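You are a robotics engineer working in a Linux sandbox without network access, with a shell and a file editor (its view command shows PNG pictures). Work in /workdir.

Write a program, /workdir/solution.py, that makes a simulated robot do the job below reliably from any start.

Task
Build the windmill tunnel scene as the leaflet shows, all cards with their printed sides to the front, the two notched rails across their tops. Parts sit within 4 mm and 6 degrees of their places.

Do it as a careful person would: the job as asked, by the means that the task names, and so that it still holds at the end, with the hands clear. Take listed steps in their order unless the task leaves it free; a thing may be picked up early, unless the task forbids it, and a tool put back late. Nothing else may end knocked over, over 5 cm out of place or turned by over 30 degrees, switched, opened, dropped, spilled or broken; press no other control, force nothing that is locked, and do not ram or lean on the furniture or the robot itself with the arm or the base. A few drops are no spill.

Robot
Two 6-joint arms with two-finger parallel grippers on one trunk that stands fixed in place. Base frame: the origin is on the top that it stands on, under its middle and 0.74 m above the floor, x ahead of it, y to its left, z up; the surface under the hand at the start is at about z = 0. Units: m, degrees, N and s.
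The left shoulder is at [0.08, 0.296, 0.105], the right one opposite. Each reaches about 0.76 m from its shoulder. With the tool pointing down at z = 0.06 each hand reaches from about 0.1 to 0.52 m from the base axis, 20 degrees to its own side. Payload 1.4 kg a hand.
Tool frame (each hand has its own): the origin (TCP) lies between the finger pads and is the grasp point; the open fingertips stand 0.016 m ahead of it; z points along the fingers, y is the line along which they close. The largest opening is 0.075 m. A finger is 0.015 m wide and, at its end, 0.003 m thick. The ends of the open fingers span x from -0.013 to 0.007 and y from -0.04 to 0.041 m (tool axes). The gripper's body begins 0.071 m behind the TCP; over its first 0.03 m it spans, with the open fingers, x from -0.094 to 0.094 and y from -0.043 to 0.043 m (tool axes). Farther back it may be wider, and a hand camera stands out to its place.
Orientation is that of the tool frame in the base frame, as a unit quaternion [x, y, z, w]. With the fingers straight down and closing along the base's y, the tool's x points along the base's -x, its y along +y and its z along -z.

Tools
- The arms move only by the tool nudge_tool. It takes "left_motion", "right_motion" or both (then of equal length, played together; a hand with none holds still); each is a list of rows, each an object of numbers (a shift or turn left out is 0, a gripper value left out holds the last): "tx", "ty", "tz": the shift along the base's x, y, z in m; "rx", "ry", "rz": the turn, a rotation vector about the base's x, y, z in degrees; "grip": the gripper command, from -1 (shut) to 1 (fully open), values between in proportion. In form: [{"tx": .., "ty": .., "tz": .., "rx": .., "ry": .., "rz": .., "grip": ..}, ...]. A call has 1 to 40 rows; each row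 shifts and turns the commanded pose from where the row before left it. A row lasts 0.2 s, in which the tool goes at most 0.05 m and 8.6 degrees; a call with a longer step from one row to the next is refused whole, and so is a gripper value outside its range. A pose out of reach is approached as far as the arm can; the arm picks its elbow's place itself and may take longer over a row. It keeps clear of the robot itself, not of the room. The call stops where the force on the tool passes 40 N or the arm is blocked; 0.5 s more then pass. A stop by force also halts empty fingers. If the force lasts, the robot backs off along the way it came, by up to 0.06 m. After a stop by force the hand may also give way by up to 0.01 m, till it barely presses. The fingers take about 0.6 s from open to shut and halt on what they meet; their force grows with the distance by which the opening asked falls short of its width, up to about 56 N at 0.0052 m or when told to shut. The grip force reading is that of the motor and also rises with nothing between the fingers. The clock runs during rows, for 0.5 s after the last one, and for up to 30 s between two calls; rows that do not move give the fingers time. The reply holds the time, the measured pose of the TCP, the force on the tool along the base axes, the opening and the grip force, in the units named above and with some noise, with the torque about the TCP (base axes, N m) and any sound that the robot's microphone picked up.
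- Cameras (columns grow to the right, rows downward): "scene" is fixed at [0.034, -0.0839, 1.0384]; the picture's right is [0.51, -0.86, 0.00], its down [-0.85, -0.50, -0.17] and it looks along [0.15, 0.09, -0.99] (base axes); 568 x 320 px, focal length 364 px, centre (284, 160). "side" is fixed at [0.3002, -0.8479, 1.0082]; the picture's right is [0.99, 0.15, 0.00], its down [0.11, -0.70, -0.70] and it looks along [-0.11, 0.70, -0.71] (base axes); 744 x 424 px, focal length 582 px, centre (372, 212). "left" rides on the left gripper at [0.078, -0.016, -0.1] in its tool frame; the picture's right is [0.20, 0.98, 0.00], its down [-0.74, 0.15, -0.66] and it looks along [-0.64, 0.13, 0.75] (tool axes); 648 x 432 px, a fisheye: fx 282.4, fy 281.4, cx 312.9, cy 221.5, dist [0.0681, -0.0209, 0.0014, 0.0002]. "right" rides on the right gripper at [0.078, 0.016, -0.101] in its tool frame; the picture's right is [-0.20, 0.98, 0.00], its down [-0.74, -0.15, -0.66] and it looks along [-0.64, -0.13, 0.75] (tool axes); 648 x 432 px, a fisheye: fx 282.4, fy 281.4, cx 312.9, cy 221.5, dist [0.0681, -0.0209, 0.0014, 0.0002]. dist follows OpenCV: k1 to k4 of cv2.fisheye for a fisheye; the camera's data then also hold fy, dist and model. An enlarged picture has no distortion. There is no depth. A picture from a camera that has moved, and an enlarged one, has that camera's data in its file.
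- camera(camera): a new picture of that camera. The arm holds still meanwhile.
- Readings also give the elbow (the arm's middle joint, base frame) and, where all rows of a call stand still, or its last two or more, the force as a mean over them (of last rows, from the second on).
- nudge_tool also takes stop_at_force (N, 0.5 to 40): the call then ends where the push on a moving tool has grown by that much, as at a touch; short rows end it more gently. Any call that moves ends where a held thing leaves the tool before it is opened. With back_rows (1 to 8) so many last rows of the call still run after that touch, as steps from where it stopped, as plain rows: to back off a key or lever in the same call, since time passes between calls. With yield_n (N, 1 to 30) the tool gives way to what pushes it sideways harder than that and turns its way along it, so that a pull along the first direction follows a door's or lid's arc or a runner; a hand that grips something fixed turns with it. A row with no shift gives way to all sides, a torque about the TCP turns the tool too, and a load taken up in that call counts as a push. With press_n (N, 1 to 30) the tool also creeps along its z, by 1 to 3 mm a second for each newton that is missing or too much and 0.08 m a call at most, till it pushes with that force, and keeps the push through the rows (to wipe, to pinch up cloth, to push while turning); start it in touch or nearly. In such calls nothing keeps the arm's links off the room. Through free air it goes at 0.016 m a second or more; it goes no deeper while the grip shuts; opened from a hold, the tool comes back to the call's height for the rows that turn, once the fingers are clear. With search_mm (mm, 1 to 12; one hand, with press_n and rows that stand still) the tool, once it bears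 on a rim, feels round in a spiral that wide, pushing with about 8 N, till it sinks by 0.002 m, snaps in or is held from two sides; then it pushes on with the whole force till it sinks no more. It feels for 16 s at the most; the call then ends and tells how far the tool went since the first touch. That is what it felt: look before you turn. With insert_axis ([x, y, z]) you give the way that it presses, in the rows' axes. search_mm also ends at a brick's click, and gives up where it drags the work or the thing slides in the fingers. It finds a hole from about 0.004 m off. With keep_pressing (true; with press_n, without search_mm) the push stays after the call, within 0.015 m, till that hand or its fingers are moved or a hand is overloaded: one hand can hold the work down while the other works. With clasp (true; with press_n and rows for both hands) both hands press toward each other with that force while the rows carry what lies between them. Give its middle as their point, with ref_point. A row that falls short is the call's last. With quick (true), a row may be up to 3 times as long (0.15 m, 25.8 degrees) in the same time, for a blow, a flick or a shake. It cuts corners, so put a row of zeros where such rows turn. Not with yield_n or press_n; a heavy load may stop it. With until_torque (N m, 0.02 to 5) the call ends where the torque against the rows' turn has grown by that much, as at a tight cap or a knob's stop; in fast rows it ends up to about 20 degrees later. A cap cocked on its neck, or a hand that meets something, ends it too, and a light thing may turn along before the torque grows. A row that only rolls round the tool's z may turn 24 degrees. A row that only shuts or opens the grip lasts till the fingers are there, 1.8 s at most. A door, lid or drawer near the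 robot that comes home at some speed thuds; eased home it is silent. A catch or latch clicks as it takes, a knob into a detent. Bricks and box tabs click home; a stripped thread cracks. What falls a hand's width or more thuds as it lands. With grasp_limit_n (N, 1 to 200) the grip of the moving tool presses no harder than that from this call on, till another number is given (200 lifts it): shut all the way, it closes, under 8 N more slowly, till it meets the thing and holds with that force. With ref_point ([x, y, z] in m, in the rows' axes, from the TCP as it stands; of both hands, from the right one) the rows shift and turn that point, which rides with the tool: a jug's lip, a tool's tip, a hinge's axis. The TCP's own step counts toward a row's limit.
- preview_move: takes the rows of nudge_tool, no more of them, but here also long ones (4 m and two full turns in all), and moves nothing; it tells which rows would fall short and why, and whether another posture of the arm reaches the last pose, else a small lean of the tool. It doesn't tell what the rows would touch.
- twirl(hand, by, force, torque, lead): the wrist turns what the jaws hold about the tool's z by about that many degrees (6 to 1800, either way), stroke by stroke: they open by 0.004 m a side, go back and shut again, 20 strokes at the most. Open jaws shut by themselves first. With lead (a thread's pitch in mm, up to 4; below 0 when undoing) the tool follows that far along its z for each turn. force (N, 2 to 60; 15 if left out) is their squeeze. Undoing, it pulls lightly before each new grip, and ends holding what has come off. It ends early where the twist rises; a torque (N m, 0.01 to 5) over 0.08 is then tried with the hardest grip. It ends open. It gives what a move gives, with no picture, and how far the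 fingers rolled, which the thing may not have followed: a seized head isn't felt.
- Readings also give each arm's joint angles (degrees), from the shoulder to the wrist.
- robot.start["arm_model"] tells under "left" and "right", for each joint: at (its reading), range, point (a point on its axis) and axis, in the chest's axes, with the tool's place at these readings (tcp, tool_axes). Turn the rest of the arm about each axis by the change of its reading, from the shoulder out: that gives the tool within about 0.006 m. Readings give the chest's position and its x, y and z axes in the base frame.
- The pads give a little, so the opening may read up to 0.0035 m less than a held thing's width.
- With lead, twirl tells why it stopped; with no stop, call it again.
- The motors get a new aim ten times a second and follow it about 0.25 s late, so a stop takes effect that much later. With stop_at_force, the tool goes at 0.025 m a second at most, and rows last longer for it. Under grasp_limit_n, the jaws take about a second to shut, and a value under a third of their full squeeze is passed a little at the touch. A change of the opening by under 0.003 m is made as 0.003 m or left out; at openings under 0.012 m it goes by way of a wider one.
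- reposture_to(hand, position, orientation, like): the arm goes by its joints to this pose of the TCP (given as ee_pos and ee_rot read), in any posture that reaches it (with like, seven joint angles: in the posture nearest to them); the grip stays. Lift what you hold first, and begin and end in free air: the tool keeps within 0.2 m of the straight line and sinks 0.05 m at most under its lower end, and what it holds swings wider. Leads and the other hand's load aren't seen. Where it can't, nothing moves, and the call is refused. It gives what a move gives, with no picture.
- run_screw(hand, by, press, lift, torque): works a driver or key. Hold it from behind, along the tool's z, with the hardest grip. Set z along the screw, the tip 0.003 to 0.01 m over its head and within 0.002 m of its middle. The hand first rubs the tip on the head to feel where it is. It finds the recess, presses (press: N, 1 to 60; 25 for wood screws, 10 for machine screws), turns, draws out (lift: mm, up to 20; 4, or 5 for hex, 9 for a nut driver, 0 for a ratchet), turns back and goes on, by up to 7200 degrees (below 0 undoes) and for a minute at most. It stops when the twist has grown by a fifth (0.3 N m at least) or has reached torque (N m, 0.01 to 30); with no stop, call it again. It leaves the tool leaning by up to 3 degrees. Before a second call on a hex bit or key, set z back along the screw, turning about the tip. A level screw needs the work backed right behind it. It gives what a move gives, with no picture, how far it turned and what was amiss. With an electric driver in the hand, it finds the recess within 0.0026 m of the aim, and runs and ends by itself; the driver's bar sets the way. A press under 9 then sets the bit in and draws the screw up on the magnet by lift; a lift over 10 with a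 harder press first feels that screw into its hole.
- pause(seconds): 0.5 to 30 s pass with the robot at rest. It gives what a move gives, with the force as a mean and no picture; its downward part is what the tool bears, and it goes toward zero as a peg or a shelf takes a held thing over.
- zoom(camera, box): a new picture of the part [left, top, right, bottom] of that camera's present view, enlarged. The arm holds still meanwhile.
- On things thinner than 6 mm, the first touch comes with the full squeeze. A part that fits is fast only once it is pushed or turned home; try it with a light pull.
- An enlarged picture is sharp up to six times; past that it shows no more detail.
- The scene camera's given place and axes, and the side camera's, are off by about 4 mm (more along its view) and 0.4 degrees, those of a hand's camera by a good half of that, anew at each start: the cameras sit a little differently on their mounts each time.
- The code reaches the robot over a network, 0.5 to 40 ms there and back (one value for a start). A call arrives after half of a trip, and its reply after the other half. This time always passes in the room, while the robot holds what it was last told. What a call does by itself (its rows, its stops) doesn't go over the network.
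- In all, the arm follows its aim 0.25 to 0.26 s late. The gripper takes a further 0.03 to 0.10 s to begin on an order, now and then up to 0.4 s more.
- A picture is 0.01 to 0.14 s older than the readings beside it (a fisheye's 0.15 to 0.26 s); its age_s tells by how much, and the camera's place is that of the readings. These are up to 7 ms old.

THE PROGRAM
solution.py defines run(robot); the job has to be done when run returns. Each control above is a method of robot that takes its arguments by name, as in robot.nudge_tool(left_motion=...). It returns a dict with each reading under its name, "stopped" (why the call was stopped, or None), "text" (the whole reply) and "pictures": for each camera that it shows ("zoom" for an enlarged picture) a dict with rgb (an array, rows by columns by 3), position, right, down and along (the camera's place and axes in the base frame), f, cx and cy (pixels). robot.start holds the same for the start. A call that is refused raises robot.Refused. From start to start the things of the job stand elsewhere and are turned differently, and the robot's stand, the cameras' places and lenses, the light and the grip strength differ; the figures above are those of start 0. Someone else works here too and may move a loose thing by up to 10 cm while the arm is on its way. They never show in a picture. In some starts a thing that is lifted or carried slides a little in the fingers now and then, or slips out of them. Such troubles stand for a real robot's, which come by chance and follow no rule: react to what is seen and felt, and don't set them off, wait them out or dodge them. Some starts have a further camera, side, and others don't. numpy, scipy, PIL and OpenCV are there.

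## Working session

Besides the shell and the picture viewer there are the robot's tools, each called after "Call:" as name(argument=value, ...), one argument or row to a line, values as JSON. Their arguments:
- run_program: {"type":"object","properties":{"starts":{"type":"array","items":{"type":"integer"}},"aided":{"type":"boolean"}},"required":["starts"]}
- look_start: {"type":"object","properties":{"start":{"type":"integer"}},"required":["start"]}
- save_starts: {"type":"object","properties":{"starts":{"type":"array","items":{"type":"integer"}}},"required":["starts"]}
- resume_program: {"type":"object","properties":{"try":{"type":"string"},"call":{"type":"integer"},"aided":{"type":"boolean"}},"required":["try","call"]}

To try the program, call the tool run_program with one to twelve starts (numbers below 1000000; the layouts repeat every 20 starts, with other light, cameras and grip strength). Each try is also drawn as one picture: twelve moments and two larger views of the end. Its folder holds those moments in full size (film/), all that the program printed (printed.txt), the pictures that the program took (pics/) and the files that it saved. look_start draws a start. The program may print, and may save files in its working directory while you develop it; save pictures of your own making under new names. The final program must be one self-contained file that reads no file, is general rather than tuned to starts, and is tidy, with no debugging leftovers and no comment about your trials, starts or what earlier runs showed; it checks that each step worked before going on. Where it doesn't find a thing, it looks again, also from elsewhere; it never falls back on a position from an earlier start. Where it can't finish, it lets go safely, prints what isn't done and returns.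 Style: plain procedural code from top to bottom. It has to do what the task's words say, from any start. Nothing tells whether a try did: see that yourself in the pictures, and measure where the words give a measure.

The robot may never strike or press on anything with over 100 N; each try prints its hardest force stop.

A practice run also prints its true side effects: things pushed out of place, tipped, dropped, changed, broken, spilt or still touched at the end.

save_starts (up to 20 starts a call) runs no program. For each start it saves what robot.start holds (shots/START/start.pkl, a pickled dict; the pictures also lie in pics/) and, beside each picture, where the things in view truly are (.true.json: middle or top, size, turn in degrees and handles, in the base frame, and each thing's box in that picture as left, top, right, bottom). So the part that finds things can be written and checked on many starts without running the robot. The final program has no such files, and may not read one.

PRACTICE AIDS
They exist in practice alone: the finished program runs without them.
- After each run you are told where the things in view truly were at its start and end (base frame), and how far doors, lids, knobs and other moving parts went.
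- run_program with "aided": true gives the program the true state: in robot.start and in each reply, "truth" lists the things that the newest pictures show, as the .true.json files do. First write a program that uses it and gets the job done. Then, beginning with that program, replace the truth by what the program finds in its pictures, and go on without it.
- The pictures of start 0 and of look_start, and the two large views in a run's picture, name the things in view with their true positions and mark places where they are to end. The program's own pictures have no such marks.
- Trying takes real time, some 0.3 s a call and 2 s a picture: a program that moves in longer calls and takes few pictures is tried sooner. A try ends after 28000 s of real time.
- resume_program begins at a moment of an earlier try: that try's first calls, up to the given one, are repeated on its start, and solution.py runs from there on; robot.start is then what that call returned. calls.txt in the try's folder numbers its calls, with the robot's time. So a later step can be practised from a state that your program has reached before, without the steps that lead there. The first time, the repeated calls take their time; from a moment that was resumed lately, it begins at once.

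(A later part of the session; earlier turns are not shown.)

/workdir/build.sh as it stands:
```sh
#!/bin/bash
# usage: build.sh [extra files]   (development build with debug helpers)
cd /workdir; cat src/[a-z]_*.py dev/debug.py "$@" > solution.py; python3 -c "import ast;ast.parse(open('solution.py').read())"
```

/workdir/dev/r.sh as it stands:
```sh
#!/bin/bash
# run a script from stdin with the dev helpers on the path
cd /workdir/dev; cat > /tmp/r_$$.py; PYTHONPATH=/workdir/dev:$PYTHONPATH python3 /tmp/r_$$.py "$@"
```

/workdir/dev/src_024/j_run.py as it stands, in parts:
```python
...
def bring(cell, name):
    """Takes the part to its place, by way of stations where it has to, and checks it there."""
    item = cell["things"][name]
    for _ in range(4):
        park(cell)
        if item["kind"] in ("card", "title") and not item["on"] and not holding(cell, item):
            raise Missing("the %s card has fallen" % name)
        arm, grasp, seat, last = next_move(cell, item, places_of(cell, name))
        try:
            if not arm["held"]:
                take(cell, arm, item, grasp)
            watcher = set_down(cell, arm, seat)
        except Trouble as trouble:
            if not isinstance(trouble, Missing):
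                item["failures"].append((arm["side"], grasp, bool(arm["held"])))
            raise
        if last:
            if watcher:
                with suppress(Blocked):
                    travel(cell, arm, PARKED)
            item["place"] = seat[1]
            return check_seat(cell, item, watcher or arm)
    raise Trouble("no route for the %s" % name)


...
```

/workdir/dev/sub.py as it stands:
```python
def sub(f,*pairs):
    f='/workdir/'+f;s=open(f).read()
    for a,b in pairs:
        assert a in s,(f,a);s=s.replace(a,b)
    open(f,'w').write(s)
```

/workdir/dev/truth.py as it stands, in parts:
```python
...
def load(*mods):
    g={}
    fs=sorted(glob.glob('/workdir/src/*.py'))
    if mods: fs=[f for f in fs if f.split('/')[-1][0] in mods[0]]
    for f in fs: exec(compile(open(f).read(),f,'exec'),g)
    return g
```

Call:
run_program(
  starts=[72,73,74,75,76,77,78,79,80,81,82,83],
)

```text
start 72: the program ran to its end; ended at 959 s after 773 calls; force stops 0; side effects: none; picture: runs/025_start72/film.png
truly, at the start (base frame, m): slotted base middle [0.335, 0.102, 0.012], turned -83.0 degrees; cream arch card middle [0.429, 0.312, 0.063], turned -94.0 degrees; pink tulip card middle [0.368, -0.085, 0.063], turned -94.0 degrees; yellow fence card middle [0.357, 0.318, 0.063], turned -94.0 degrees; green tree card middle [0.404, -0.087, 0.063], turned -94.0 degrees; red windmill card middle [0.332, -0.082, 0.063], turned -94.0 degrees; blue sky card middle [0.393, 0.315, 0.063], turned -94.0 degrees; white title card middle [0.294, -0.079, 0.023], turned -94.0 degrees; battery tea light middle [0.139, 0.123, 0.018], turned 2.0 degrees; notched top rail middle [0.129, 0.234, 0.012], turned 0.0 degrees; notched top rail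 middle [0.191, 0.238, 0.012], turned 5.0 degrees; spacing stick middle [0.36, -0.29, 0.007], turned 0.0 degrees; spacing stick middle [0.36, -0.345, 0.007], turned 0.0 degrees; card rack middle [0.395, 0.315, 0.01], turned -94.0 degrees; letter d block middle [0.365, -0.417, 0.012], turned -90.0 degrees; letter t block middle [0.44, -0.417, 0.012], turned -90.0 degrees
truly, at the end (base frame, m): slotted base middle [0.335, 0.102, 0.012], turned -83.0 degrees; cream arch card middle [0.27, 0.094, 0.066], turned -83.0 degrees; pink tulip card middle [0.292, 0.097, 0.066], turned -83.0 degrees; yellow fence card middle [0.313, 0.1, 0.066], turned -83.0 degrees; green tree card middle [0.335, 0.102, 0.066], turned -83.0 degrees; red windmill card middle [0.357, 0.105, 0.066], turned -83.0 degrees; blue sky card middle [0.379, 0.107, 0.066], turned -83.0 degrees; white title card middle [0.241, 0.091, 0.026], turned -83.0 degrees; battery tea light middle [0.416, 0.111, 0.033], turned 149.0 degrees; notched top rail middle [0.33, 0.056, 0.121], turned -83.0 degrees; notched top rail middle [0.319, 0.145, 0.121], turned 96.0 degrees; red clamp bar middle [0.238, -0.63, 0.005], turned -90.0 degrees; thumb nut middle [0.227, -0.48, 0.006], turned 90.0 degrees; letter e block middle [0.29, -0.485, 0.012], turned -90.0 degrees; brad tin middle [0.305, 0.655, 0.008], turned -80.0 degrees; letter n block middle [0.29, -0.417, 0.012], turned -90.0 degrees
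The scene is built.

start 73: the program ran to its end; ended at 983 s after 769 calls; force stops 0; side effects: none; picture: runs/025_start73/film.png
truly, at the start (base frame, m): slotted base middle [0.375, 0.1, 0.012], turned -84.0 degrees; cream arch card middle [0.474, 0.314, 0.063], turned -89.0 degrees; pink tulip card middle [0.446, -0.128, 0.063], turned -108.0 degrees; yellow fence card middle [0.402, 0.313, 0.063], turned -89.0 degrees; green tree card middle [0.48, -0.14, 0.063], turned -108.0 degrees; red windmill card middle [0.412, -0.117, 0.063], turned -108.0 degrees; blue sky card middle [0.438, 0.313, 0.063], turned -89.0 degrees; white title card middle [0.376, -0.105, 0.023], turned -108.0 degrees; battery tea light middle [0.146, 0.068, 0.018], turned -102.0 degrees; notched top rail middle [0.187, 0.29, 0.012], turned -36.0 degrees; notched top rail middle [0.295, 0.295, 0.012], turned -5.0 degrees; spacing stick middle [0.36, -0.29, 0.007], turned 0.0 degrees; spacing stick middle [0.36, -0.345, 0.007], turned 0.0 degrees; letter d block middle [0.365, -0.417, 0.012], turned -90.0 degrees; letter t block middle [0.44, -0.417, 0.012], turned -90.0 degrees; card rack middle [0.439, 0.313, 0.01], turned -89.0 degrees
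truly, at the end (base frame, m): slotted base middle [0.375, 0.101, 0.012], turned -84.0 degrees; cream arch card middle [0.309, 0.093, 0.066], turned -84.0 degrees; pink tulip card middle [0.331, 0.095, 0.066], turned -84.0 degrees; yellow fence card middle [0.353, 0.097, 0.066], turned -84.0 degrees; green tree card middle [0.375, 0.1, 0.066], turned -84.0 degrees; red windmill card middle [0.397, 0.103, 0.066], turned -84.0 degrees; blue sky card middle [0.419, 0.105, 0.066], turned -84.0 degrees; white title card middle [0.281, 0.09, 0.026], turned -84.0 degrees; battery tea light middle [0.456, 0.11, 0.033], turned 124.0 degrees; notched top rail middle [0.369, 0.054, 0.121], turned -83.0 degrees; notched top rail middle [0.359, 0.143, 0.121], turned -83.0 degrees; red clamp bar middle [0.238, -0.63, 0.005], turned -90.0 degrees; thumb nut middle [0.227, -0.48, 0.006], turned 90.0 degrees; brad tin middle [0.305, 0.655, 0.008], turned -80.0 degrees; letter e block middle [0.29, -0.485, 0.012], turned -90.0 degrees; fern stamp middle [0.305, 0.74, 0.009], turned -96.0 degrees
The scene is built.

start 74: the program ran to its end; ended at 920 s after 728 calls; force stops 0; side effects: none; picture: runs/025_start74/film.png
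truly, at the start (base frame, m): slotted base middle [0.4, 0.101, 0.012], turned -85.0 degrees; cream arch card middle [0.445, 0.282, 0.063], turned -92.0 degrees; pink tulip card middle [0.426, -0.118, 0.063], turned -65.0 degrees; yellow fence card middle [0.373, 0.285, 0.063], turned -92.0 degrees; green tree card middle [0.458, -0.102, 0.063], turned -65.0 degrees; red windmill card middle [0.393, -0.133, 0.063], turned -65.0 degrees; blue sky card middle [0.409, 0.284, 0.063], turned -92.0 degrees; white title card middle [0.359, -0.149, 0.023], turned -65.0 degrees; battery tea light middle [0.155, 0.098, 0.018], turned -91.0 degrees; notched top rail middle [0.219, 0.293, 0.012], turned 28.0 degrees; notched top rail middle [0.31, 0.319, 0.012], turned 6.0 degrees; spacing stick middle [0.36, -0.29, 0.007], turned 0.0 degrees; spacing stick middle [0.36, -0.345, 0.007], turned 0.0 degrees; card rack middle [0.411, 0.283, 0.01], turned -92.0 degrees; letter d block middle [0.365, -0.417, 0.012], turned -90.0 degrees; letter t block middle [0.44, -0.417, 0.012], turned -90.0 degrees
truly, at the end (base frame, m): slotted base middle [0.4, 0.101, 0.012], turned -85.0 degrees; cream arch card middle [0.334, 0.095, 0.066], turned -85.0 degrees; pink tulip card middle [0.356, 0.097, 0.066], turned -85.0 degrees; yellow fence card middle [0.378, 0.099, 0.066], turned -85.0 degrees; green tree card middle [0.4, 0.101, 0.066], turned -85.0 degrees; red windmill card middle [0.422, 0.103, 0.066], turned -85.0 degrees; blue sky card middle [0.444, 0.105, 0.066], turned -85.0 degrees; white title card middle [0.305, 0.092, 0.026], turned -85.0 degrees; battery tea light middle [0.48, 0.108, 0.033], turned -25.0 degrees; notched top rail middle [0.385, 0.145, 0.121], turned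 95.0 degrees; notched top rail middle [0.393, 0.055, 0.121], turned -85.0 degrees; red clamp bar middle [0.238, -0.63, 0.005], turned -90.0 degrees; thumb nut middle [0.227, -0.48, 0.006], turned 90.0 degrees; letter e block middle [0.29, -0.485, 0.012], turned -90.0 degrees; brad tin middle [0.305, 0.655, 0.008], turned -80.0 degrees; letter n block middle [0.29, -0.417, 0.012], turned -90.0 degrees
The scene is built.

start 75: the program ran to its end; ended at 963 s after 713 calls; force stops 0; side effects: none; picture: runs/025_start75/film.png
truly, at the start (base frame, m): slotted base middle [0.362, 0.125, 0.012], turned -86.0 degrees; cream arch card middle [0.459, 0.348, 0.063], turned -89.0 degrees; pink tulip card middle [0.369, -0.093, 0.063], turned -120.0 degrees; yellow fence card middle [0.387, 0.346, 0.063], turned -89.0 degrees; green tree card middle [0.4, -0.111, 0.063], turned -120.0 degrees; red windmill card middle [0.338, -0.075, 0.063], turned -120.0 degrees; blue sky card middle [0.423, 0.347, 0.063], turned -89.0 degrees; white title card middle [0.305, -0.056, 0.023], turned -120.0 degrees; battery tea light middle [0.158, 0.074, 0.018], turned 135.0 degrees; notched top rail middle [0.173, 0.278, 0.012], turned 2.0 degrees; notched top rail middle [0.25, 0.299, 0.012], turned -169.0 degrees; spacing stick middle [0.36, -0.295, 0.007], turned 0.0 degrees; spacing stick middle [0.36, -0.24, 0.007], turned 0.0 degrees; card rack middle [0.425, 0.347, 0.01], turned -89.0 degrees; letter d block middle [0.365, -0.367, 0.012], turned -90.0 degrees; letter t block middle [0.44, -0.367, 0.012], turned -90.0 degrees
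truly, at the end (base frame, m): slotted base middle [0.362, 0.125, 0.012], turned -86.0 degrees; cream arch card middle [0.297, 0.12, 0.066], turned -86.0 degrees; pink tulip card middle [0.318, 0.121, 0.066], turned -86.0 degrees; yellow fence card middle [0.34, 0.123, 0.066], turned -86.0 degrees; green tree card middle [0.362, 0.125, 0.066], turned -86.0 degrees; red windmill card middle [0.384, 0.126, 0.066], turned -86.0 degrees; blue sky card middle [0.406, 0.128, 0.066], turned -86.0 degrees; white title card middle [0.268, 0.117, 0.026], turned -86.0 degrees; battery tea light middle [0.443, 0.131, 0.033], turned -1.0 degrees; notched top rail middle [0.348, 0.168, 0.121], turned -86.0 degrees; notched top rail middle [0.355, 0.078, 0.121], turned -86.0 degrees; red clamp bar middle [0.238, -0.58, 0.005], turned -90.0 degrees; thumb nut middle [0.227, -0.43, 0.006], turned 90.0 degrees; letter e block middle [0.29, -0.435, 0.012], turned -90.0 degrees; brad tin middle [0.305, 0.705, 0.008], turned -80.0 degrees; letter n block middle [0.29, -0.367, 0.012], turned -90.0 degrees
Setback: the fingers don't get round the rail 1
The scene is built.

start 76: the program ran to its end; ended at 917 s after 722 calls; force stops 0; side effects: none; picture: runs/025_start76/film.png
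truly, at the start (base frame, m): slotted base middle [0.35, 0.089, 0.012], turned -86.0 degrees; cream arch card middle [0.437, 0.293, 0.063], turned -92.0 degrees; pink tulip card middle [0.434, -0.141, 0.063], turned -118.0 degrees; yellow fence card middle [0.365, 0.295, 0.063], turned -92.0 degrees; green tree card middle [0.466, -0.158, 0.063], turned -118.0 degrees; red windmill card middle [0.402, -0.124, 0.063], turned -118.0 degrees; blue sky card middle [0.401, 0.294, 0.063], turned -92.0 degrees; white title card middle [0.369, -0.106, 0.023], turned -118.0 degrees; battery tea light middle [0.201, -0.064, 0.018], turned -128.0 degrees; notched top rail middle [0.174, 0.159, 0.012], turned -9.0 degrees; notched top rail middle [0.268, 0.306, 0.012], turned 130.0 degrees; spacing stick middle [0.36, -0.29, 0.007], turned 0.0 degrees; spacing stick middle [0.36, -0.345, 0.007], turned 0.0 degrees; card rack middle [0.402, 0.294, 0.01], turned -92.0 degrees; letter d block middle [0.365, -0.417, 0.012], turned -90.0 degrees; letter t block middle [0.44, -0.417, 0.012], turned -90.0 degrees
truly, at the end (base frame, m): slotted base middle [0.35, 0.089, 0.012], turned -86.0 degrees; cream arch card middle [0.284, 0.083, 0.066], turned -85.0 degrees; pink tulip card middle [0.306, 0.085, 0.066], turned -85.0 degrees; yellow fence card middle [0.328, 0.086, 0.066], turned -85.0 degrees; green tree card middle [0.35, 0.089, 0.066], turned -86.0 degrees; red windmill card middle [0.372, 0.09, 0.066], turned -85.0 degrees; blue sky card middle [0.394, 0.092, 0.066], turned -85.0 degrees; white title card middle [0.255, 0.081, 0.026], turned -86.0 degrees; battery tea light middle [0.431, 0.095, 0.033], turned -84.0 degrees; notched top rail middle [0.343, 0.043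, 0.121], turned 95.0 degrees; notched top rail middle [0.335, 0.133, 0.121], turned 94.0 degrees; red clamp bar middle [0.238, -0.63, 0.005], turned -90.0 degrees; thumb nut middle [0.227, -0.48, 0.006], turned 90.0 degrees; brad tin middle [0.305, 0.655, 0.008], turned -80.0 degrees; letter e block middle [0.29, -0.485, 0.012], turned -90.0 degrees; fern stamp middle [0.305, 0.74, 0.009], turned -96.0 degrees
The scene is built.

start 77: the program ran to its end; ended at 1183 s after 879 calls; force stops 0; side effects: none; picture: runs/025_start77/film.png
truly, at the start (base frame, m): slotted base middle [0.405, 0.097, 0.012], turned 94.0 degrees; cream arch card middle [0.492, 0.288, 0.063], turned -97.0 degrees; pink tulip card middle [0.384, -0.095, 0.063], turned -61.0 degrees; yellow fence card middle [0.42, 0.296, 0.063], turned -97.0 degrees; green tree card middle [0.415, -0.078, 0.063], turned -61.0 degrees; red windmill card middle [0.353, -0.113, 0.063], turned -61.0 degrees; blue sky card middle [0.456, 0.292, 0.063], turned -97.0 degrees; white title card middle [0.32, -0.131, 0.023], turned -61.0 degrees; battery tea light middle [0.171, 0.101, 0.018], turned 24.0 degrees; notched top rail middle [0.239, 0.213, 0.012], turned -20.0 degrees; notched top rail middle [0.352, 0.287, 0.012], turned -18.0 degrees; spacing stick middle [0.36, -0.29, 0.007], turned 0.0 degrees; spacing stick middle [0.36, -0.345, 0.007], turned 0.0 degrees; card rack middle [0.458, 0.292, 0.01], turned -97.0 degrees; letter d block middle [0.365, -0.417, 0.012], turned -90.0 degrees; letter t block middle [0.44, -0.417, 0.012], turned -90.0 degrees
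truly, at the end (base frame, m): slotted base middle [0.405, 0.097, 0.012], turned 94.0 degrees; cream arch card middle [0.471, 0.101, 0.066], turned 94.0 degrees; pink tulip card middle [0.449, 0.099, 0.066], turned 94.0 degrees; yellow fence card middle [0.427, 0.098, 0.066], turned 94.0 degrees; green tree card middle [0.405, 0.096, 0.066], turned 94.0 degrees; red windmill card middle [0.384, 0.095, 0.066], turned 94.0 degrees; blue sky card middle [0.362, 0.094, 0.066], turned 94.0 degrees; white title card middle [0.5, 0.103, 0.026], turned 94.0 degrees; battery tea light middle [0.325, 0.092, 0.033], turned -112.0 degrees; notched top rail middle [0.42, 0.052, 0.121], turned 94.0 degrees; notched top rail middle [0.413, 0.142, 0.121], turned -86.0 degrees; red clamp bar middle [0.238, -0.63, 0.005], turned -90.0 degrees; thumb nut middle [0.227, -0.48, 0.006], turned 90.0 degrees; letter e block middle [0.29, -0.485, 0.012], turned -90.0 degrees; brad tin middle [0.305, 0.655, 0.008], turned -80.0 degrees; letter n block middle [0.29, -0.417, 0.012], turned -90.0 degrees
The scene is built.

start 78: the program ran to its end; ended at 926 s after 727 calls; force stops 0; side effects: none; picture: runs/025_start78/film.png
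truly, at the start (base frame, m): slotted base middle [0.332, 0.091, 0.012], turned -91.0 degrees; cream arch card middle [0.424, 0.284, 0.063], turned -99.0 degrees; pink tulip card middle [0.382, -0.137, 0.063], turned -80.0 degrees; yellow fence card middle [0.353, 0.295, 0.063], turned -99.0 degrees; green tree card middle [0.418, -0.131, 0.063], turned -80.0 degrees; red windmill card middle [0.347, -0.143, 0.063], turned -80.0 degrees; blue sky card middle [0.388, 0.29, 0.063], turned -99.0 degrees; white title card middle [0.31, -0.15, 0.023], turned -80.0 degrees; battery tea light middle [0.186, -0.083, 0.018], turned -97.0 degrees; notched top rail middle [0.201, 0.279, 0.012], turned 2.0 degrees; notched top rail middle [0.254, 0.297, 0.012], turned 5.0 degrees; spacing stick middle [0.36, -0.29, 0.007], turned 0.0 degrees; spacing stick middle [0.36, -0.345, 0.007], turned 0.0 degrees; card rack middle [0.39, 0.289, 0.01], turned -99.0 degrees; letter d block middle [0.365, -0.417, 0.012], turned -90.0 degrees; letter t block middle [0.44, -0.417, 0.012], turned -90.0 degrees
truly, at the end (base frame, m): slotted base middle [0.332, 0.091, 0.012], turned -91.0 degrees; cream arch card middle [0.267, 0.092, 0.066], turned -92.0 degrees; pink tulip card middle [0.289, 0.092, 0.066], turned -92.0 degrees; yellow fence card middle [0.31, 0.091, 0.066], turned -92.0 degrees; green tree card middle [0.332, 0.09, 0.066], turned -91.0 degrees; red windmill card middle [0.355, 0.09, 0.066], turned -91.0 degrees; blue sky card middle [0.376, 0.09, 0.066], turned -92.0 degrees; white title card middle [0.238, 0.094, 0.026], turned -92.0 degrees; battery tea light middle [0.413, 0.089, 0.033], turned 122.0 degrees; notched top rail middle [0.321, 0.046, 0.121], turned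 -92.0 degrees; notched top rail middle [0.323, 0.136, 0.121], turned 88.0 degrees; thumb nut middle [0.227, -0.48, 0.006], turned 90.0 degrees; red clamp bar middle [0.238, -0.63, 0.005], turned -90.0 degrees; letter e block middle [0.29, -0.485, 0.012], turned -90.0 degrees; letter n block middle [0.29, -0.417, 0.012], turned -90.0 degrees; brad tin middle [0.305, 0.655, 0.008], turned -80.0 degrees
The scene is built.

start 79: the program ran to its end; ended at 899 s after 683 calls; force stops 0; side effects: none; picture: runs/025_start79/film.png
truly, at the start (base frame, m): slotted base middle [0.338, 0.151, 0.012], turned -96.0 degrees; cream arch card middle [0.407, 0.335, 0.063], turned -104.0 degrees; pink tulip card middle [0.384, -0.048, 0.063], turned -104.0 degrees; yellow fence card middle [0.337, 0.353, 0.063], turned -104.0 degrees; green tree card middle [0.419, -0.057, 0.063], turned -104.0 degrees; red windmill card middle [0.349, -0.039, 0.063], turned -104.0 degrees; blue sky card middle [0.372, 0.344, 0.063], turned -104.0 degrees; white title card middle [0.312, -0.03, 0.023], turned -104.0 degrees; battery tea light middle [0.153, -0.022, 0.018], turned -109.0 degrees; notched top rail middle [0.173, 0.25, 0.012], turned -169.0 degrees; notched top rail middle [0.249, 0.323, 0.012], turned 24.0 degrees; letter t block middle [0.39, -0.367, 0.012], turned -90.0 degrees; spacing stick middle [0.31, -0.295, 0.007], turned 0.0 degrees; spacing stick middle [0.31, -0.24, 0.007], turned 0.0 degrees; letter d block middle [0.315, -0.367, 0.012], turned -90.0 degrees; letter a block middle [0.39, -0.435, 0.012], turned -90.0 degrees
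truly, at the end (base frame, m): slotted base middle [0.338, 0.151, 0.012], turned -96.0 degrees; cream arch card middle [0.273, 0.158, 0.066], turned -96.0 degrees; pink tulip card middle [0.295, 0.156, 0.066], turned -96.0 degrees; yellow fence card middle [0.317, 0.153, 0.066], turned -96.0 degrees; green tree card middle [0.339, 0.151, 0.066], turned -96.0 degrees; red windmill card middle [0.361, 0.148, 0.066], turned -96.0 degrees; blue sky card middle [0.383, 0.146, 0.066], turned -96.0 degrees; white title card middle [0.244, 0.161, 0.026], turned -96.0 degrees; battery tea light middle [0.42, 0.142, 0.033], turned -95.0 degrees; notched top rail middle [0.333, 0.197, 0.121], turned -96.0 degrees; notched top rail middle [0.323, 0.107, 0.121], turned 83.0 degrees; red clamp bar middle [0.188, -0.58, 0.005], turned -90.0 degrees; thumb nut middle [0.177, -0.43, 0.006], turned 90.0 degrees; letter e block middle [0.24, -0.435, 0.012], turned -90.0 degrees; brad tin middle [0.255, 0.705, 0.008], turned -80.0 degrees; letter n block middle [0.24, -0.367, 0.012], turned -90.0 degrees
The scene is built.

start 80: the program ran to its end; ended at 993 s after 756 calls; force stops 0; side effects: none; picture: runs/025_start80/film.png
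truly, at the start (base frame, m): slotted base middle [0.353, 0.106, 0.012], turned -89.0 degrees; cream arch card middle [0.392, 0.311, 0.063], turned -67.0 degrees; pink tulip card middle [0.32, -0.136, 0.063], turned -56.0 degrees; yellow fence card middle [0.325, 0.284, 0.063], turned -67.0 degrees; green tree card middle [0.35, -0.116, 0.063], turned -56.0 degrees; red windmill card middle [0.291, -0.157, 0.063], turned -56.0 degrees; blue sky card middle [0.358, 0.298, 0.063], turned -67.0 degrees; white title card middle [0.26, -0.178, 0.023], turned -56.0 degrees; battery tea light middle [0.077, 0.074, 0.018], turned -74.0 degrees; notched top rail middle [0.161, 0.311, 0.012], turned 22.0 degrees; notched top rail middle [0.222, 0.279, 0.012], turned 1.0 degrees; card rack middle [0.36, 0.298, 0.01], turned -67.0 degrees; spacing stick middle [0.31, -0.29, 0.007], turned 0.0 degrees; spacing stick middle [0.31, -0.345, 0.007], turned 0.0 degrees; letter t block middle [0.39, -0.417, 0.012], turned -90.0 degrees; letter d block middle [0.315, -0.417, 0.012], turned -90.0 degrees
truly, at the end (base frame, m): slotted base middle [0.353, 0.106, 0.012], turned -89.0 degrees; cream arch card middle [0.287, 0.105, 0.066], turned -89.0 degrees; pink tulip card middle [0.309, 0.106, 0.066], turned -89.0 degrees; yellow fence card middle [0.331, 0.106, 0.066], turned -89.0 degrees; green tree card middle [0.353, 0.106, 0.066], turned -89.0 degrees; red windmill card middle [0.375, 0.107, 0.066], turned -89.0 degrees; blue sky card middle [0.397, 0.107, 0.066], turned -89.0 degrees; white title card middle [0.258, 0.104, 0.026], turned -89.0 degrees; battery tea light middle [0.434, 0.107, 0.033], turned -174.0 degrees; notched top rail middle [0.343, 0.061, 0.121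], turned -89.0 degrees; notched top rail middle [0.342, 0.151, 0.121], turned 91.0 degrees; red clamp bar middle [0.188, -0.63, 0.005], turned -90.0 degrees; brad tin middle [0.255, 0.655, 0.008], turned -80.0 degrees; letter n block middle [0.24, -0.417, 0.012], turned -90.0 degrees; fern stamp middle [0.255, 0.74, 0.009], turned -96.0 degrees; leaf block middle [0.315, -0.485, 0.012], turned -90.0 degrees
Setback: the fingers don't get round the red
The scene is built.

start 81: the program ran to its end; ended at 996 s after 708 calls; force stops 0; side effects: none; picture: runs/025_start81/film.png
truly, at the start (base frame, m): slotted base middle [0.325, 0.128, 0.012], turned -94.0 degrees; cream arch card middle [0.416, 0.345, 0.063], turned -107.0 degrees; pink tulip card middle [0.395, -0.088, 0.063], turned -101.0 degrees; yellow fence card middle [0.347, 0.366, 0.063], turned -107.0 degrees; green tree card middle [0.43, -0.095, 0.063], turned -101.0 degrees; red windmill card middle [0.359, -0.081, 0.063], turned -101.0 degrees; blue sky card middle [0.381, 0.356, 0.063], turned -107.0 degrees; white title card middle [0.322, -0.074, 0.023], turned -101.0 degrees; battery tea light middle [0.086, 0.083, 0.018], turned -95.0 degrees; notched top rail middle [0.165, 0.32, 0.012], turned -16.0 degrees; notched top rail middle [0.262, 0.303, 0.012], turned 172.0 degrees; letter t block middle [0.39, -0.367, 0.012], turned -90.0 degrees; spacing stick middle [0.31, -0.295, 0.007], turned 0.0 degrees; spacing stick middle [0.31, -0.24, 0.007], turned 0.0 degrees; letter d block middle [0.315, -0.367, 0.012], turned -90.0 degrees; letter a block middle [0.39, -0.435, 0.012], turned -90.0 degrees
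truly, at the end (base frame, m): slotted base middle [0.325, 0.128, 0.012], turned -94.0 degrees; cream arch card middle [0.259, 0.132, 0.066], turned -94.0 degrees; pink tulip card middle [0.281, 0.131, 0.066], turned -94.0 degrees; yellow fence card middle [0.303, 0.129, 0.066], turned -94.0 degrees; green tree card middle [0.325, 0.128, 0.066], turned -94.0 degrees; red windmill card middle [0.347, 0.127, 0.066], turned -94.0 degrees; blue sky card middle [0.369, 0.125, 0.066], turned -94.0 degrees; white title card middle [0.23, 0.134, 0.026], turned -94.0 degrees; battery tea light middle [0.405, 0.122, 0.033], turned -79.0 degrees; notched top rail middle [0.311, 0.084, 0.121], turned -94.0 degrees; notched top rail middle [0.317, 0.174, 0.121], turned -94.0 degrees; red clamp bar middle [0.188, -0.58, 0.005], turned -90.0 degrees; thumb nut middle [0.177, -0.43, 0.006], turned 90.0 degrees; letter e block middle [0.24, -0.435, 0.012], turned -90.0 degrees; brad tin middle [0.255, 0.705, 0.008], turned -80.0 degrees; letter n block middle [0.24, -0.367, 0.012], turned -90.0 degrees
Setback: the rail 2 isn't where it was
The scene is built.

start 82: the program ran to its end; ended at 906 s after 716 calls; force stops 0; side effects: none; picture: runs/025_start82/film.png
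truly, at the start (base frame, m): slotted base middle [0.382, 0.072, 0.012], turned -89.0 degrees; cream arch card middle [0.422, 0.277, 0.063], turned -87.0 degrees; pink tulip card middle [0.363, -0.132, 0.063], turned -103.0 degrees; yellow fence card middle [0.35, 0.273, 0.063], turned -87.0 degrees; green tree card middle [0.398, -0.14, 0.063], turned -103.0 degrees; red windmill card middle [0.328, -0.124, 0.063], turned -103.0 degrees; blue sky card middle [0.386, 0.275, 0.063], turned -87.0 degrees; white title card middle [0.291, -0.116, 0.023], turned -103.0 degrees; battery tea light middle [0.176, -0.065, 0.018], turned -136.0 degrees; notched top rail middle [0.194, 0.3, 0.012], turned 32.0 degrees; notched top rail middle [0.288, 0.28, 0.012], turned 178.0 degrees; card rack middle [0.388, 0.275, 0.01], turned -87.0 degrees; spacing stick middle [0.36, -0.29, 0.007], turned 0.0 degrees; spacing stick middle [0.36, -0.345, 0.007], turned 0.0 degrees; letter d block middle [0.365, -0.417, 0.012], turned -90.0 degrees; letter t block middle [0.44, -0.417, 0.012], turned -90.0 degrees
truly, at the end (base frame, m): slotted base middle [0.382, 0.072, 0.012], turned -89.0 degrees; cream arch card middle [0.316, 0.071, 0.066], turned -89.0 degrees; pink tulip card middle [0.338, 0.071, 0.066], turned -89.0 degrees; yellow fence card middle [0.36, 0.071, 0.066], turned -89.0 degrees; green tree card middle [0.382, 0.072, 0.066], turned -89.0 degrees; red windmill card middle [0.404, 0.072, 0.066], turned -89.0 degrees; blue sky card middle [0.426, 0.072, 0.066], turned -89.0 degrees; white title card middle [0.287, 0.071, 0.026], turned -89.0 degrees; battery tea light middle [0.463, 0.074, 0.033], turned 63.0 degrees; notched top rail middle [0.371, 0.116,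 0.121], turned 91.0 degrees; notched top rail middle [0.372, 0.026, 0.121], turned -89.0 degrees; red clamp bar middle [0.238, -0.63, 0.005], turned -90.0 degrees; thumb nut middle [0.227, -0.48, 0.006], turned 90.0 degrees; brad tin middle [0.305, 0.655, 0.008], turned -80.0 degrees; letter e block middle [0.29, -0.485, 0.012], turned -90.0 degrees; fern stamp middle [0.305, 0.74, 0.009], turned -96.0 degrees
The scene is built.

start 83: the program ran to its end; ended at 895 s after 674 calls; force stops 0; side effects: none; picture: runs/025_start83/film.png
truly, at the start (base frame, m): slotted base middle [0.221, 0.113, 0.012], turned -87.0 degrees; cream arch card middle [0.45, 0.279, 0.063], turned -96.0 degrees; pink tulip card middle [0.41, -0.121, 0.063], turned -100.0 degrees; yellow fence card middle [0.379, 0.286, 0.063], turned -96.0 degrees; green tree card middle [0.446, -0.127, 0.063], turned -100.0 degrees; red windmill card middle [0.375, -0.115, 0.063], turned -100.0 degrees; blue sky card middle [0.414, 0.283, 0.063], turned -96.0 degrees; white title card middle [0.337, -0.108, 0.023], turned -100.0 degrees; battery tea light middle [0.204, -0.025, 0.018], turned -104.0 degrees; notched top rail middle [0.186, 0.285, 0.012], turned -8.0 degrees; notched top rail middle [0.274, 0.294, 0.012], turned 9.0 degrees; spacing stick middle [0.36, -0.29, 0.007], turned 0.0 degrees; spacing stick middle [0.36, -0.345, 0.007], turned 0.0 degrees; card rack middle [0.416, 0.283, 0.01], turned -96.0 degrees; letter d block middle [0.365, -0.417, 0.012], turned -90.0 degrees; letter t block middle [0.44, -0.417, 0.012], turned -90.0 degrees
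truly, at the end (base frame, m): slotted base middle [0.221, 0.113, 0.012], turned -87.0 degrees; cream arch card middle [0.155, 0.11, 0.066], turned -87.0 degrees; pink tulip card middle [0.177, 0.11, 0.066], turned -87.0 degrees; yellow fence card middle [0.199, 0.112, 0.066], turned -87.0 degrees; green tree card middle [0.221, 0.113, 0.066], turned -87.0 degrees; red windmill card middle [0.243, 0.114, 0.066], turned -87.0 degrees; blue sky card middle [0.265, 0.115, 0.066], turned -87.0 degrees; white title card middle [0.126, 0.107, 0.026], turned -87.0 degrees; battery tea light middle [0.303, 0.117, 0.033], turned 118.0 degrees; notched top rail middle [0.213, 0.068, 0.121], turned 93.0 degrees; notched top rail middle [0.208, 0.157, 0.121], turned 93.0 degrees; red clamp bar middle [0.238, -0.63, 0.005], turned -90.0 degrees; thumb nut middle [0.227, -0.48, 0.006], turned 90.0 degrees; brad tin middle [0.305, 0.655, 0.008], turned -80.0 degrees; letter e block middle [0.29, -0.485, 0.012], turned -90.0 degrees; fern stamp middle [0.305, 0.74, 0.009], turned -96.0 degrees
The scene is built.
```

```bash
cd /workdir; cp solution.py dev/solution_025.py; ls runs/025_start83 runs/025_start83/film; ls runs/025_start83/pics | wc -l; du -sh runs; df -h /workdir | tail -1
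```

```text
runs/025_start83:
calls.txt
film
film.png
pics
printed.txt
solution.py

runs/025_start83/film:
00_0s.png
01_37s.png
02_76s.png
03_117s.png
04_156s.png
05_203s.png
06_270s.png
07_342s.png
08_428s.png
09_545s.png
10_727s.png
11_895s.png
202
5.5G	runs
/dev/vda        252G  7.3G   74G   9% /
```

View /workdir/runs/025_start83/film.png

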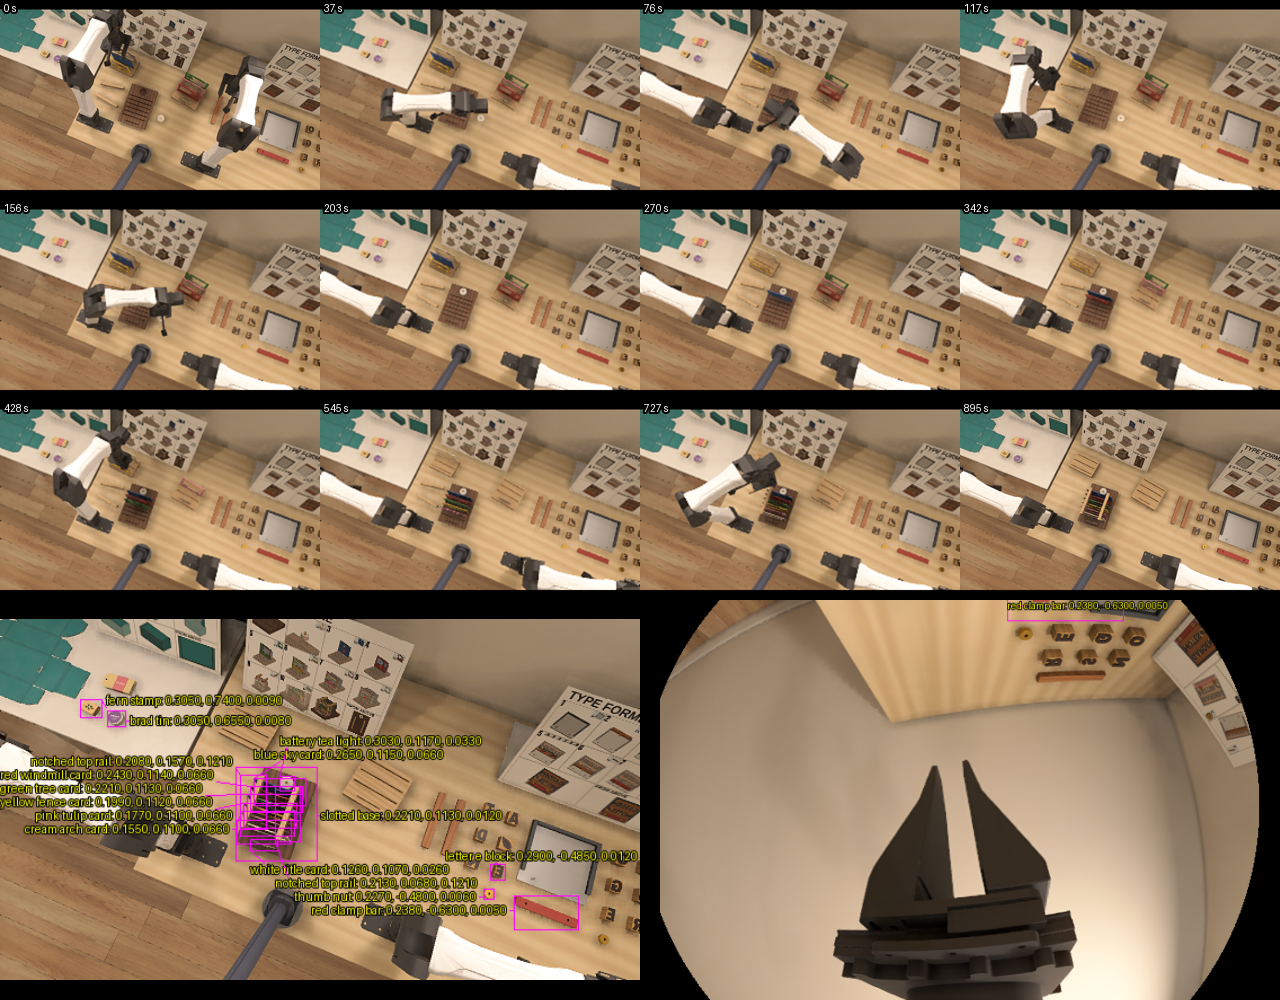

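```bash
cd /workdir && cat > dev/meas.py <<'EOF'
import sys, numpy as np
# each line: start; base x y yaw; cream pink yellow green red blue title light rail rail as x y (mm)
X = [-66, -44, -22, 0, 22, 44, -95, 82, -11, -11]
for line in sys.stdin:
    v = np.array(line.split(), float); s, b, yaw, p = v[0], v[1:3], np.radians(v[3] + 90), v[4:].reshape(-1, 2)
    l = (p - b) @ np.array([[np.cos(yaw), -np.sin(yaw)], [np.sin(yaw), np.cos(yaw)]])
    want = np.c_[X, [0] * 8 + list(45 * np.sign(l[8:, 1]))]
    print(int(s), np.linalg.norm(l - want, axis=1).round(1))
EOF
python3 dev/meas.py <<'EOF'
72 335 102 -83 270 94 292 97 313 100 335 102 357 105 379 107 241 91 416 111 330 56 319 145
73 375 101 -84 309 93 331 95 353 97 375 100 397 103 419 105 281 90 456 110 369 54 359 143
74 400 101 -85 334 95 356 97 378 99 400 101 422 103 444 105 305 92 480 108 385 145 393 55
75 362 125 -86 297 120 318 121 340 123 362 125 384 126 406 128 268 117 443 131 348 168 355 78
76 350 89 -86 284 83 306 85 328 86 350 89 372 90 394 92 255 81 431 95 343 43 335 133
77 405 97 94 471 101 449 99 427 98 405 96 384 95 362 94 500 103 325 92 420 52 413 142
78 332 91 -91 267 92 289 92 310 91 332 90 355 90 376 90 238 94 413 89 321 46 323 136
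79 338 151 -96 273 158 295 156 317 153 339 151 361 148 383 146 244 161 420 142 333 197 323 107
80 353 106 -89 287 105 309 106 331 106 353 106 375 107 397 107 258 104 434 107 343 61 342 151
81 325 128 -94 259 132 281 131 303 129 325 128 347 127 369 125 230 134 405 122 311 84 317 174
82 382 72 -89 316 71 338 71 360 71 382 72 404 72 426 72 287 71 463 74 371 116 372 26
83 221 113 -87 155 110 177 110 199 112 221 113 243 114 265 115 126 107 303 117 213 68 208 157
EOF
head -c 1500 runs/025_start80/calls.txt; echo; grep -n "scene" runs/025_start80/calls.txt | cut -c1-60 | awk 'NR%6==1'; echo; grep -n "scene" runs/025_start75/calls.txt | cut -c1-60 | awk 'NR%6==1'; ls runs/025_start80/pics | head -20
```

```text
72 [0.5 0.8 0.7 0.  0.4 0.5 0.6 1.1 0.4 0.5]
73 [1.2 1.4 1.7 1.  0.3 0.6 1.2 0.7 1.1 1.6]
74 [0.4 0.2 0.1 0.  0.1 0.2 0.8 1.7 0.2 0.2]
75 [0.9 0.9 0.5 0.  0.5 0.1 1.6 0.8 1.1 1.6]
76 [1.4 0.9 1.5 0.  0.5 0.1 1.4 0.8 0.9 0.9]
77 [0.6 1.1 0.5 1.  1.1 0.9 0.7 1.9 1.2 0.7]
78 [1.  1.  0.4 1.  1.2 0.2 1.7 1.1 0.8 1.2]
79 [0.6 0.9 0.9 1.  1.3 1.3 0.5 0.6 1.2 0.8]
80 [0.2 0.8 0.4 0.  0.6 0.2 0.3 1.1 0.3 0.8]
81 [0.6 0.1 0.5 0.  0.5 0.1 0.7 1.8 0.2 0.4]
82 [0.2 0.2 0.6 0.  0.4 0.8 0.7 1.1 1.1 0.8]
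83 [0.5 0.7 0.2 0.  0.2 0.3 1.  0.3 0.8 0.5]
1 5.0 s nudge_tool
2 10.0 s nudge_tool
3 10.0 s zoom
4 10.1 s zoom
5 10.1 s zoom
6 10.1 s zoom
7 10.2 s zoom
8 10.2 s zoom
9 10.2 s zoom
10 10.3 s zoom
11 10.3 s zoom
12 10.4 s zoom
13 10.4 s zoom
14 10.4 s zoom
15 28.1 s nudge_tool
16 28.1 s zoom
17 33.7 s nudge_tool
18 33.7 s zoom
19 37.1 s nudge_tool
20 37.2 s zoom
21 41.2 s nudge_tool
22 41.2 s zoom
23 50.3 s nudge_tool
24 51.2 s nudge_tool
25 51.2 s zoom
26 54.7 s nudge_tool
27 54.8 s zoom
28 61.2 s nudge_tool
29 69.3 s nudge_tool
30 69.3 s zoom
31 74.7 s nudge_tool
32 74.7 s zoom
33 78.7 s nudge_tool
34 78.7 s zoom
35 83.1 s nudge_tool
36 83.1 s zoom
37 87.5 s nudge_tool
38 87.5 s zoom
39 91.3 s nudge_tool
40 91.3 s zoom
41 99.0 s nudge_tool
42 99.1 s zoom
43 99.1 s zoom
44 99.2 s zoom
45 99.2 s zoom
46 99.2 s zoom
47 99.3 s zoom
48 99.3 s zoom
49 99.3 s zoom
50 99.4 s zoom
51 99.4 s zoom
52 99.5 s zoom
53 99.5 s zoom
54 118.0 s nudge_tool
55 118.0 s zoom
56 124.7 s nudge_tool
57 131.5 s nudge_tool
58 131.6 s zoom
59 136.9 s nudge_tool
60 141.5 s nudge_tool
61 141.5 s zoom
62 145.7 s nudge_tool
63 151.4 s nudge_tool
64 151.4 s zoom
65 156.8 s nudge_tool
66 160.5 s preview_move
67 160.6 s preview_move
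68 160.6 s preview_move
69 160.6 s preview_move
70 160.7 s preview_move
71 160.7 s preview_move
72 160.7 s preview_move
73 160.7 s preview_move
74 168.4 s nudge_tool
75 168.5 s zoom
76 169.5 s nudge_tool
77 170.3 s nudge_tool
78 171.0 s nudge_tool
79 171.8 s nudge_tool
80 172.5 s nudge_tool
81 173.2 s nudge_tool
82 174.0 s 

000_left.json
000_left.png
000_right.json
000_right.png
000_scene.json
000_scene.png
000_side.json
000_side.png
004_zoom.json
004_zoom.png
005_zoom.json
005_zoom.png
007_zoom.json
007_zoom.png
008_zoom.json
008_zoom.png
009_zoom.json
009_zoom.png
010_zoom.json
010_zoom.png
```

```bash
cd /workdir && dev/r.sh <<'EOF'
import cv2, json, numpy as np
tiles = []
for s in range(72, 84):
    d = "/workdir/runs/025_start%d/pics/000_scene" % s
    im = cv2.imread(d + ".png"); c = json.load(open(d + ".json"))
    if s == 72: print({k: v for k, v in c.items() if k != "rgb"})
    R = np.array([c["right"], c["down"], c["along"]]); p = np.array(c["position"])
    y, t = np.meshgrid(np.linspace(0.32, -0.1, 420), np.linspace(0.3, -0.06, 360))
    P = np.stack([0.53 + t * 0.5, y, t * 0.866], -1)
    q = (P - p) @ R.T; uv = np.float32(c["f"] * q[..., :2] / q[..., 2:] + (c["cx"], c["cy"]))
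    tiles.append(cv2.remap(im, uv, None, cv2.INTER_CUBIC))
cv2.imwrite("/workdir/dev/m.png", np.vstack([np.hstack(tiles[i:i + 4]) for i in (0, 4, 8)]))
EOF
```

```text
{'position': [0.0454, -0.0793, 1.026], 'right': [0.3947, -0.9188, 0.0], 'down': [-0.8909, -0.3827, -0.2444], 'along': [0.2246, 0.0965, -0.9697], 'f': 366.9, 'cx': 284.0, 'cy': 160.0, 'age_s': 0.081}
```

View /workdir/dev/m.png

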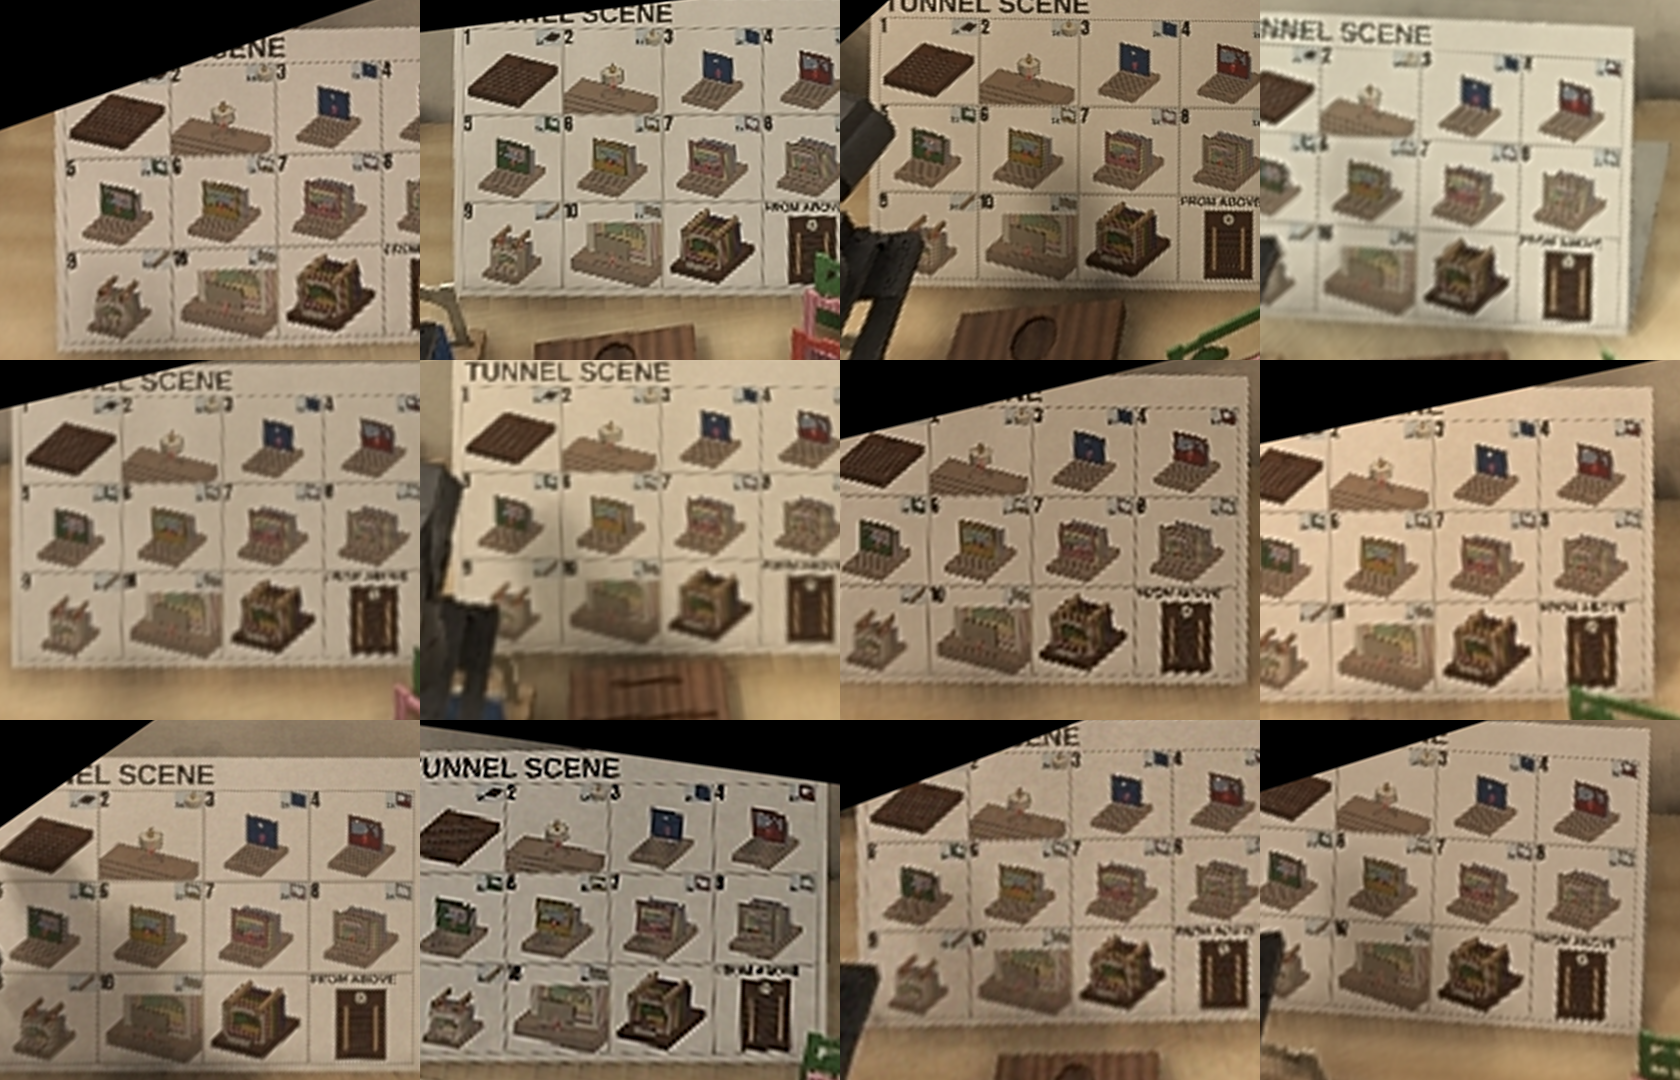

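```bash
cd /workdir && dev/r.sh <<'EOF'
from sub import sub
sub('src/j_run.py', ('''        except Trouble as trouble:
            print("Setback:", trouble)''', '''        except (Trouble, cell["robot"].Refused) as trouble:
            print("Setback:", trouble)'''))
EOF
./build.sh; grep -l "get round" runs/02[0-4]*/notes.txt runs/01[6-9]*/notes.txt 2>/dev/null; grep -h "SETBACK" runs/02[2-4]*/notes.txt | sed 's/^\[[0-9]*\] //' | sort | uniq -c
```

```text
runs/020_start44/notes.txt
runs/022_start46/notes.txt
runs/017_start31/notes.txt
runs/018_start33/notes.txt
      7 SETBACK no grasp for the rail 2
      1 SETBACK the base isn't where it was
      1 SETBACK the fingers don't get round the rail 1
      1 SETBACK the light isn't all the way home
      3 SETBACK the light isn't where it was
      1 SETBACK the rail 1 can't be found
      1 SETBACK the rail 1 has slipped out of the hand
     12 SETBACK the rail 1 isn't where it was
      7 SETBACK the rail 2 can't be found
      1 SETBACK the rail 2 isn't all the way home
```

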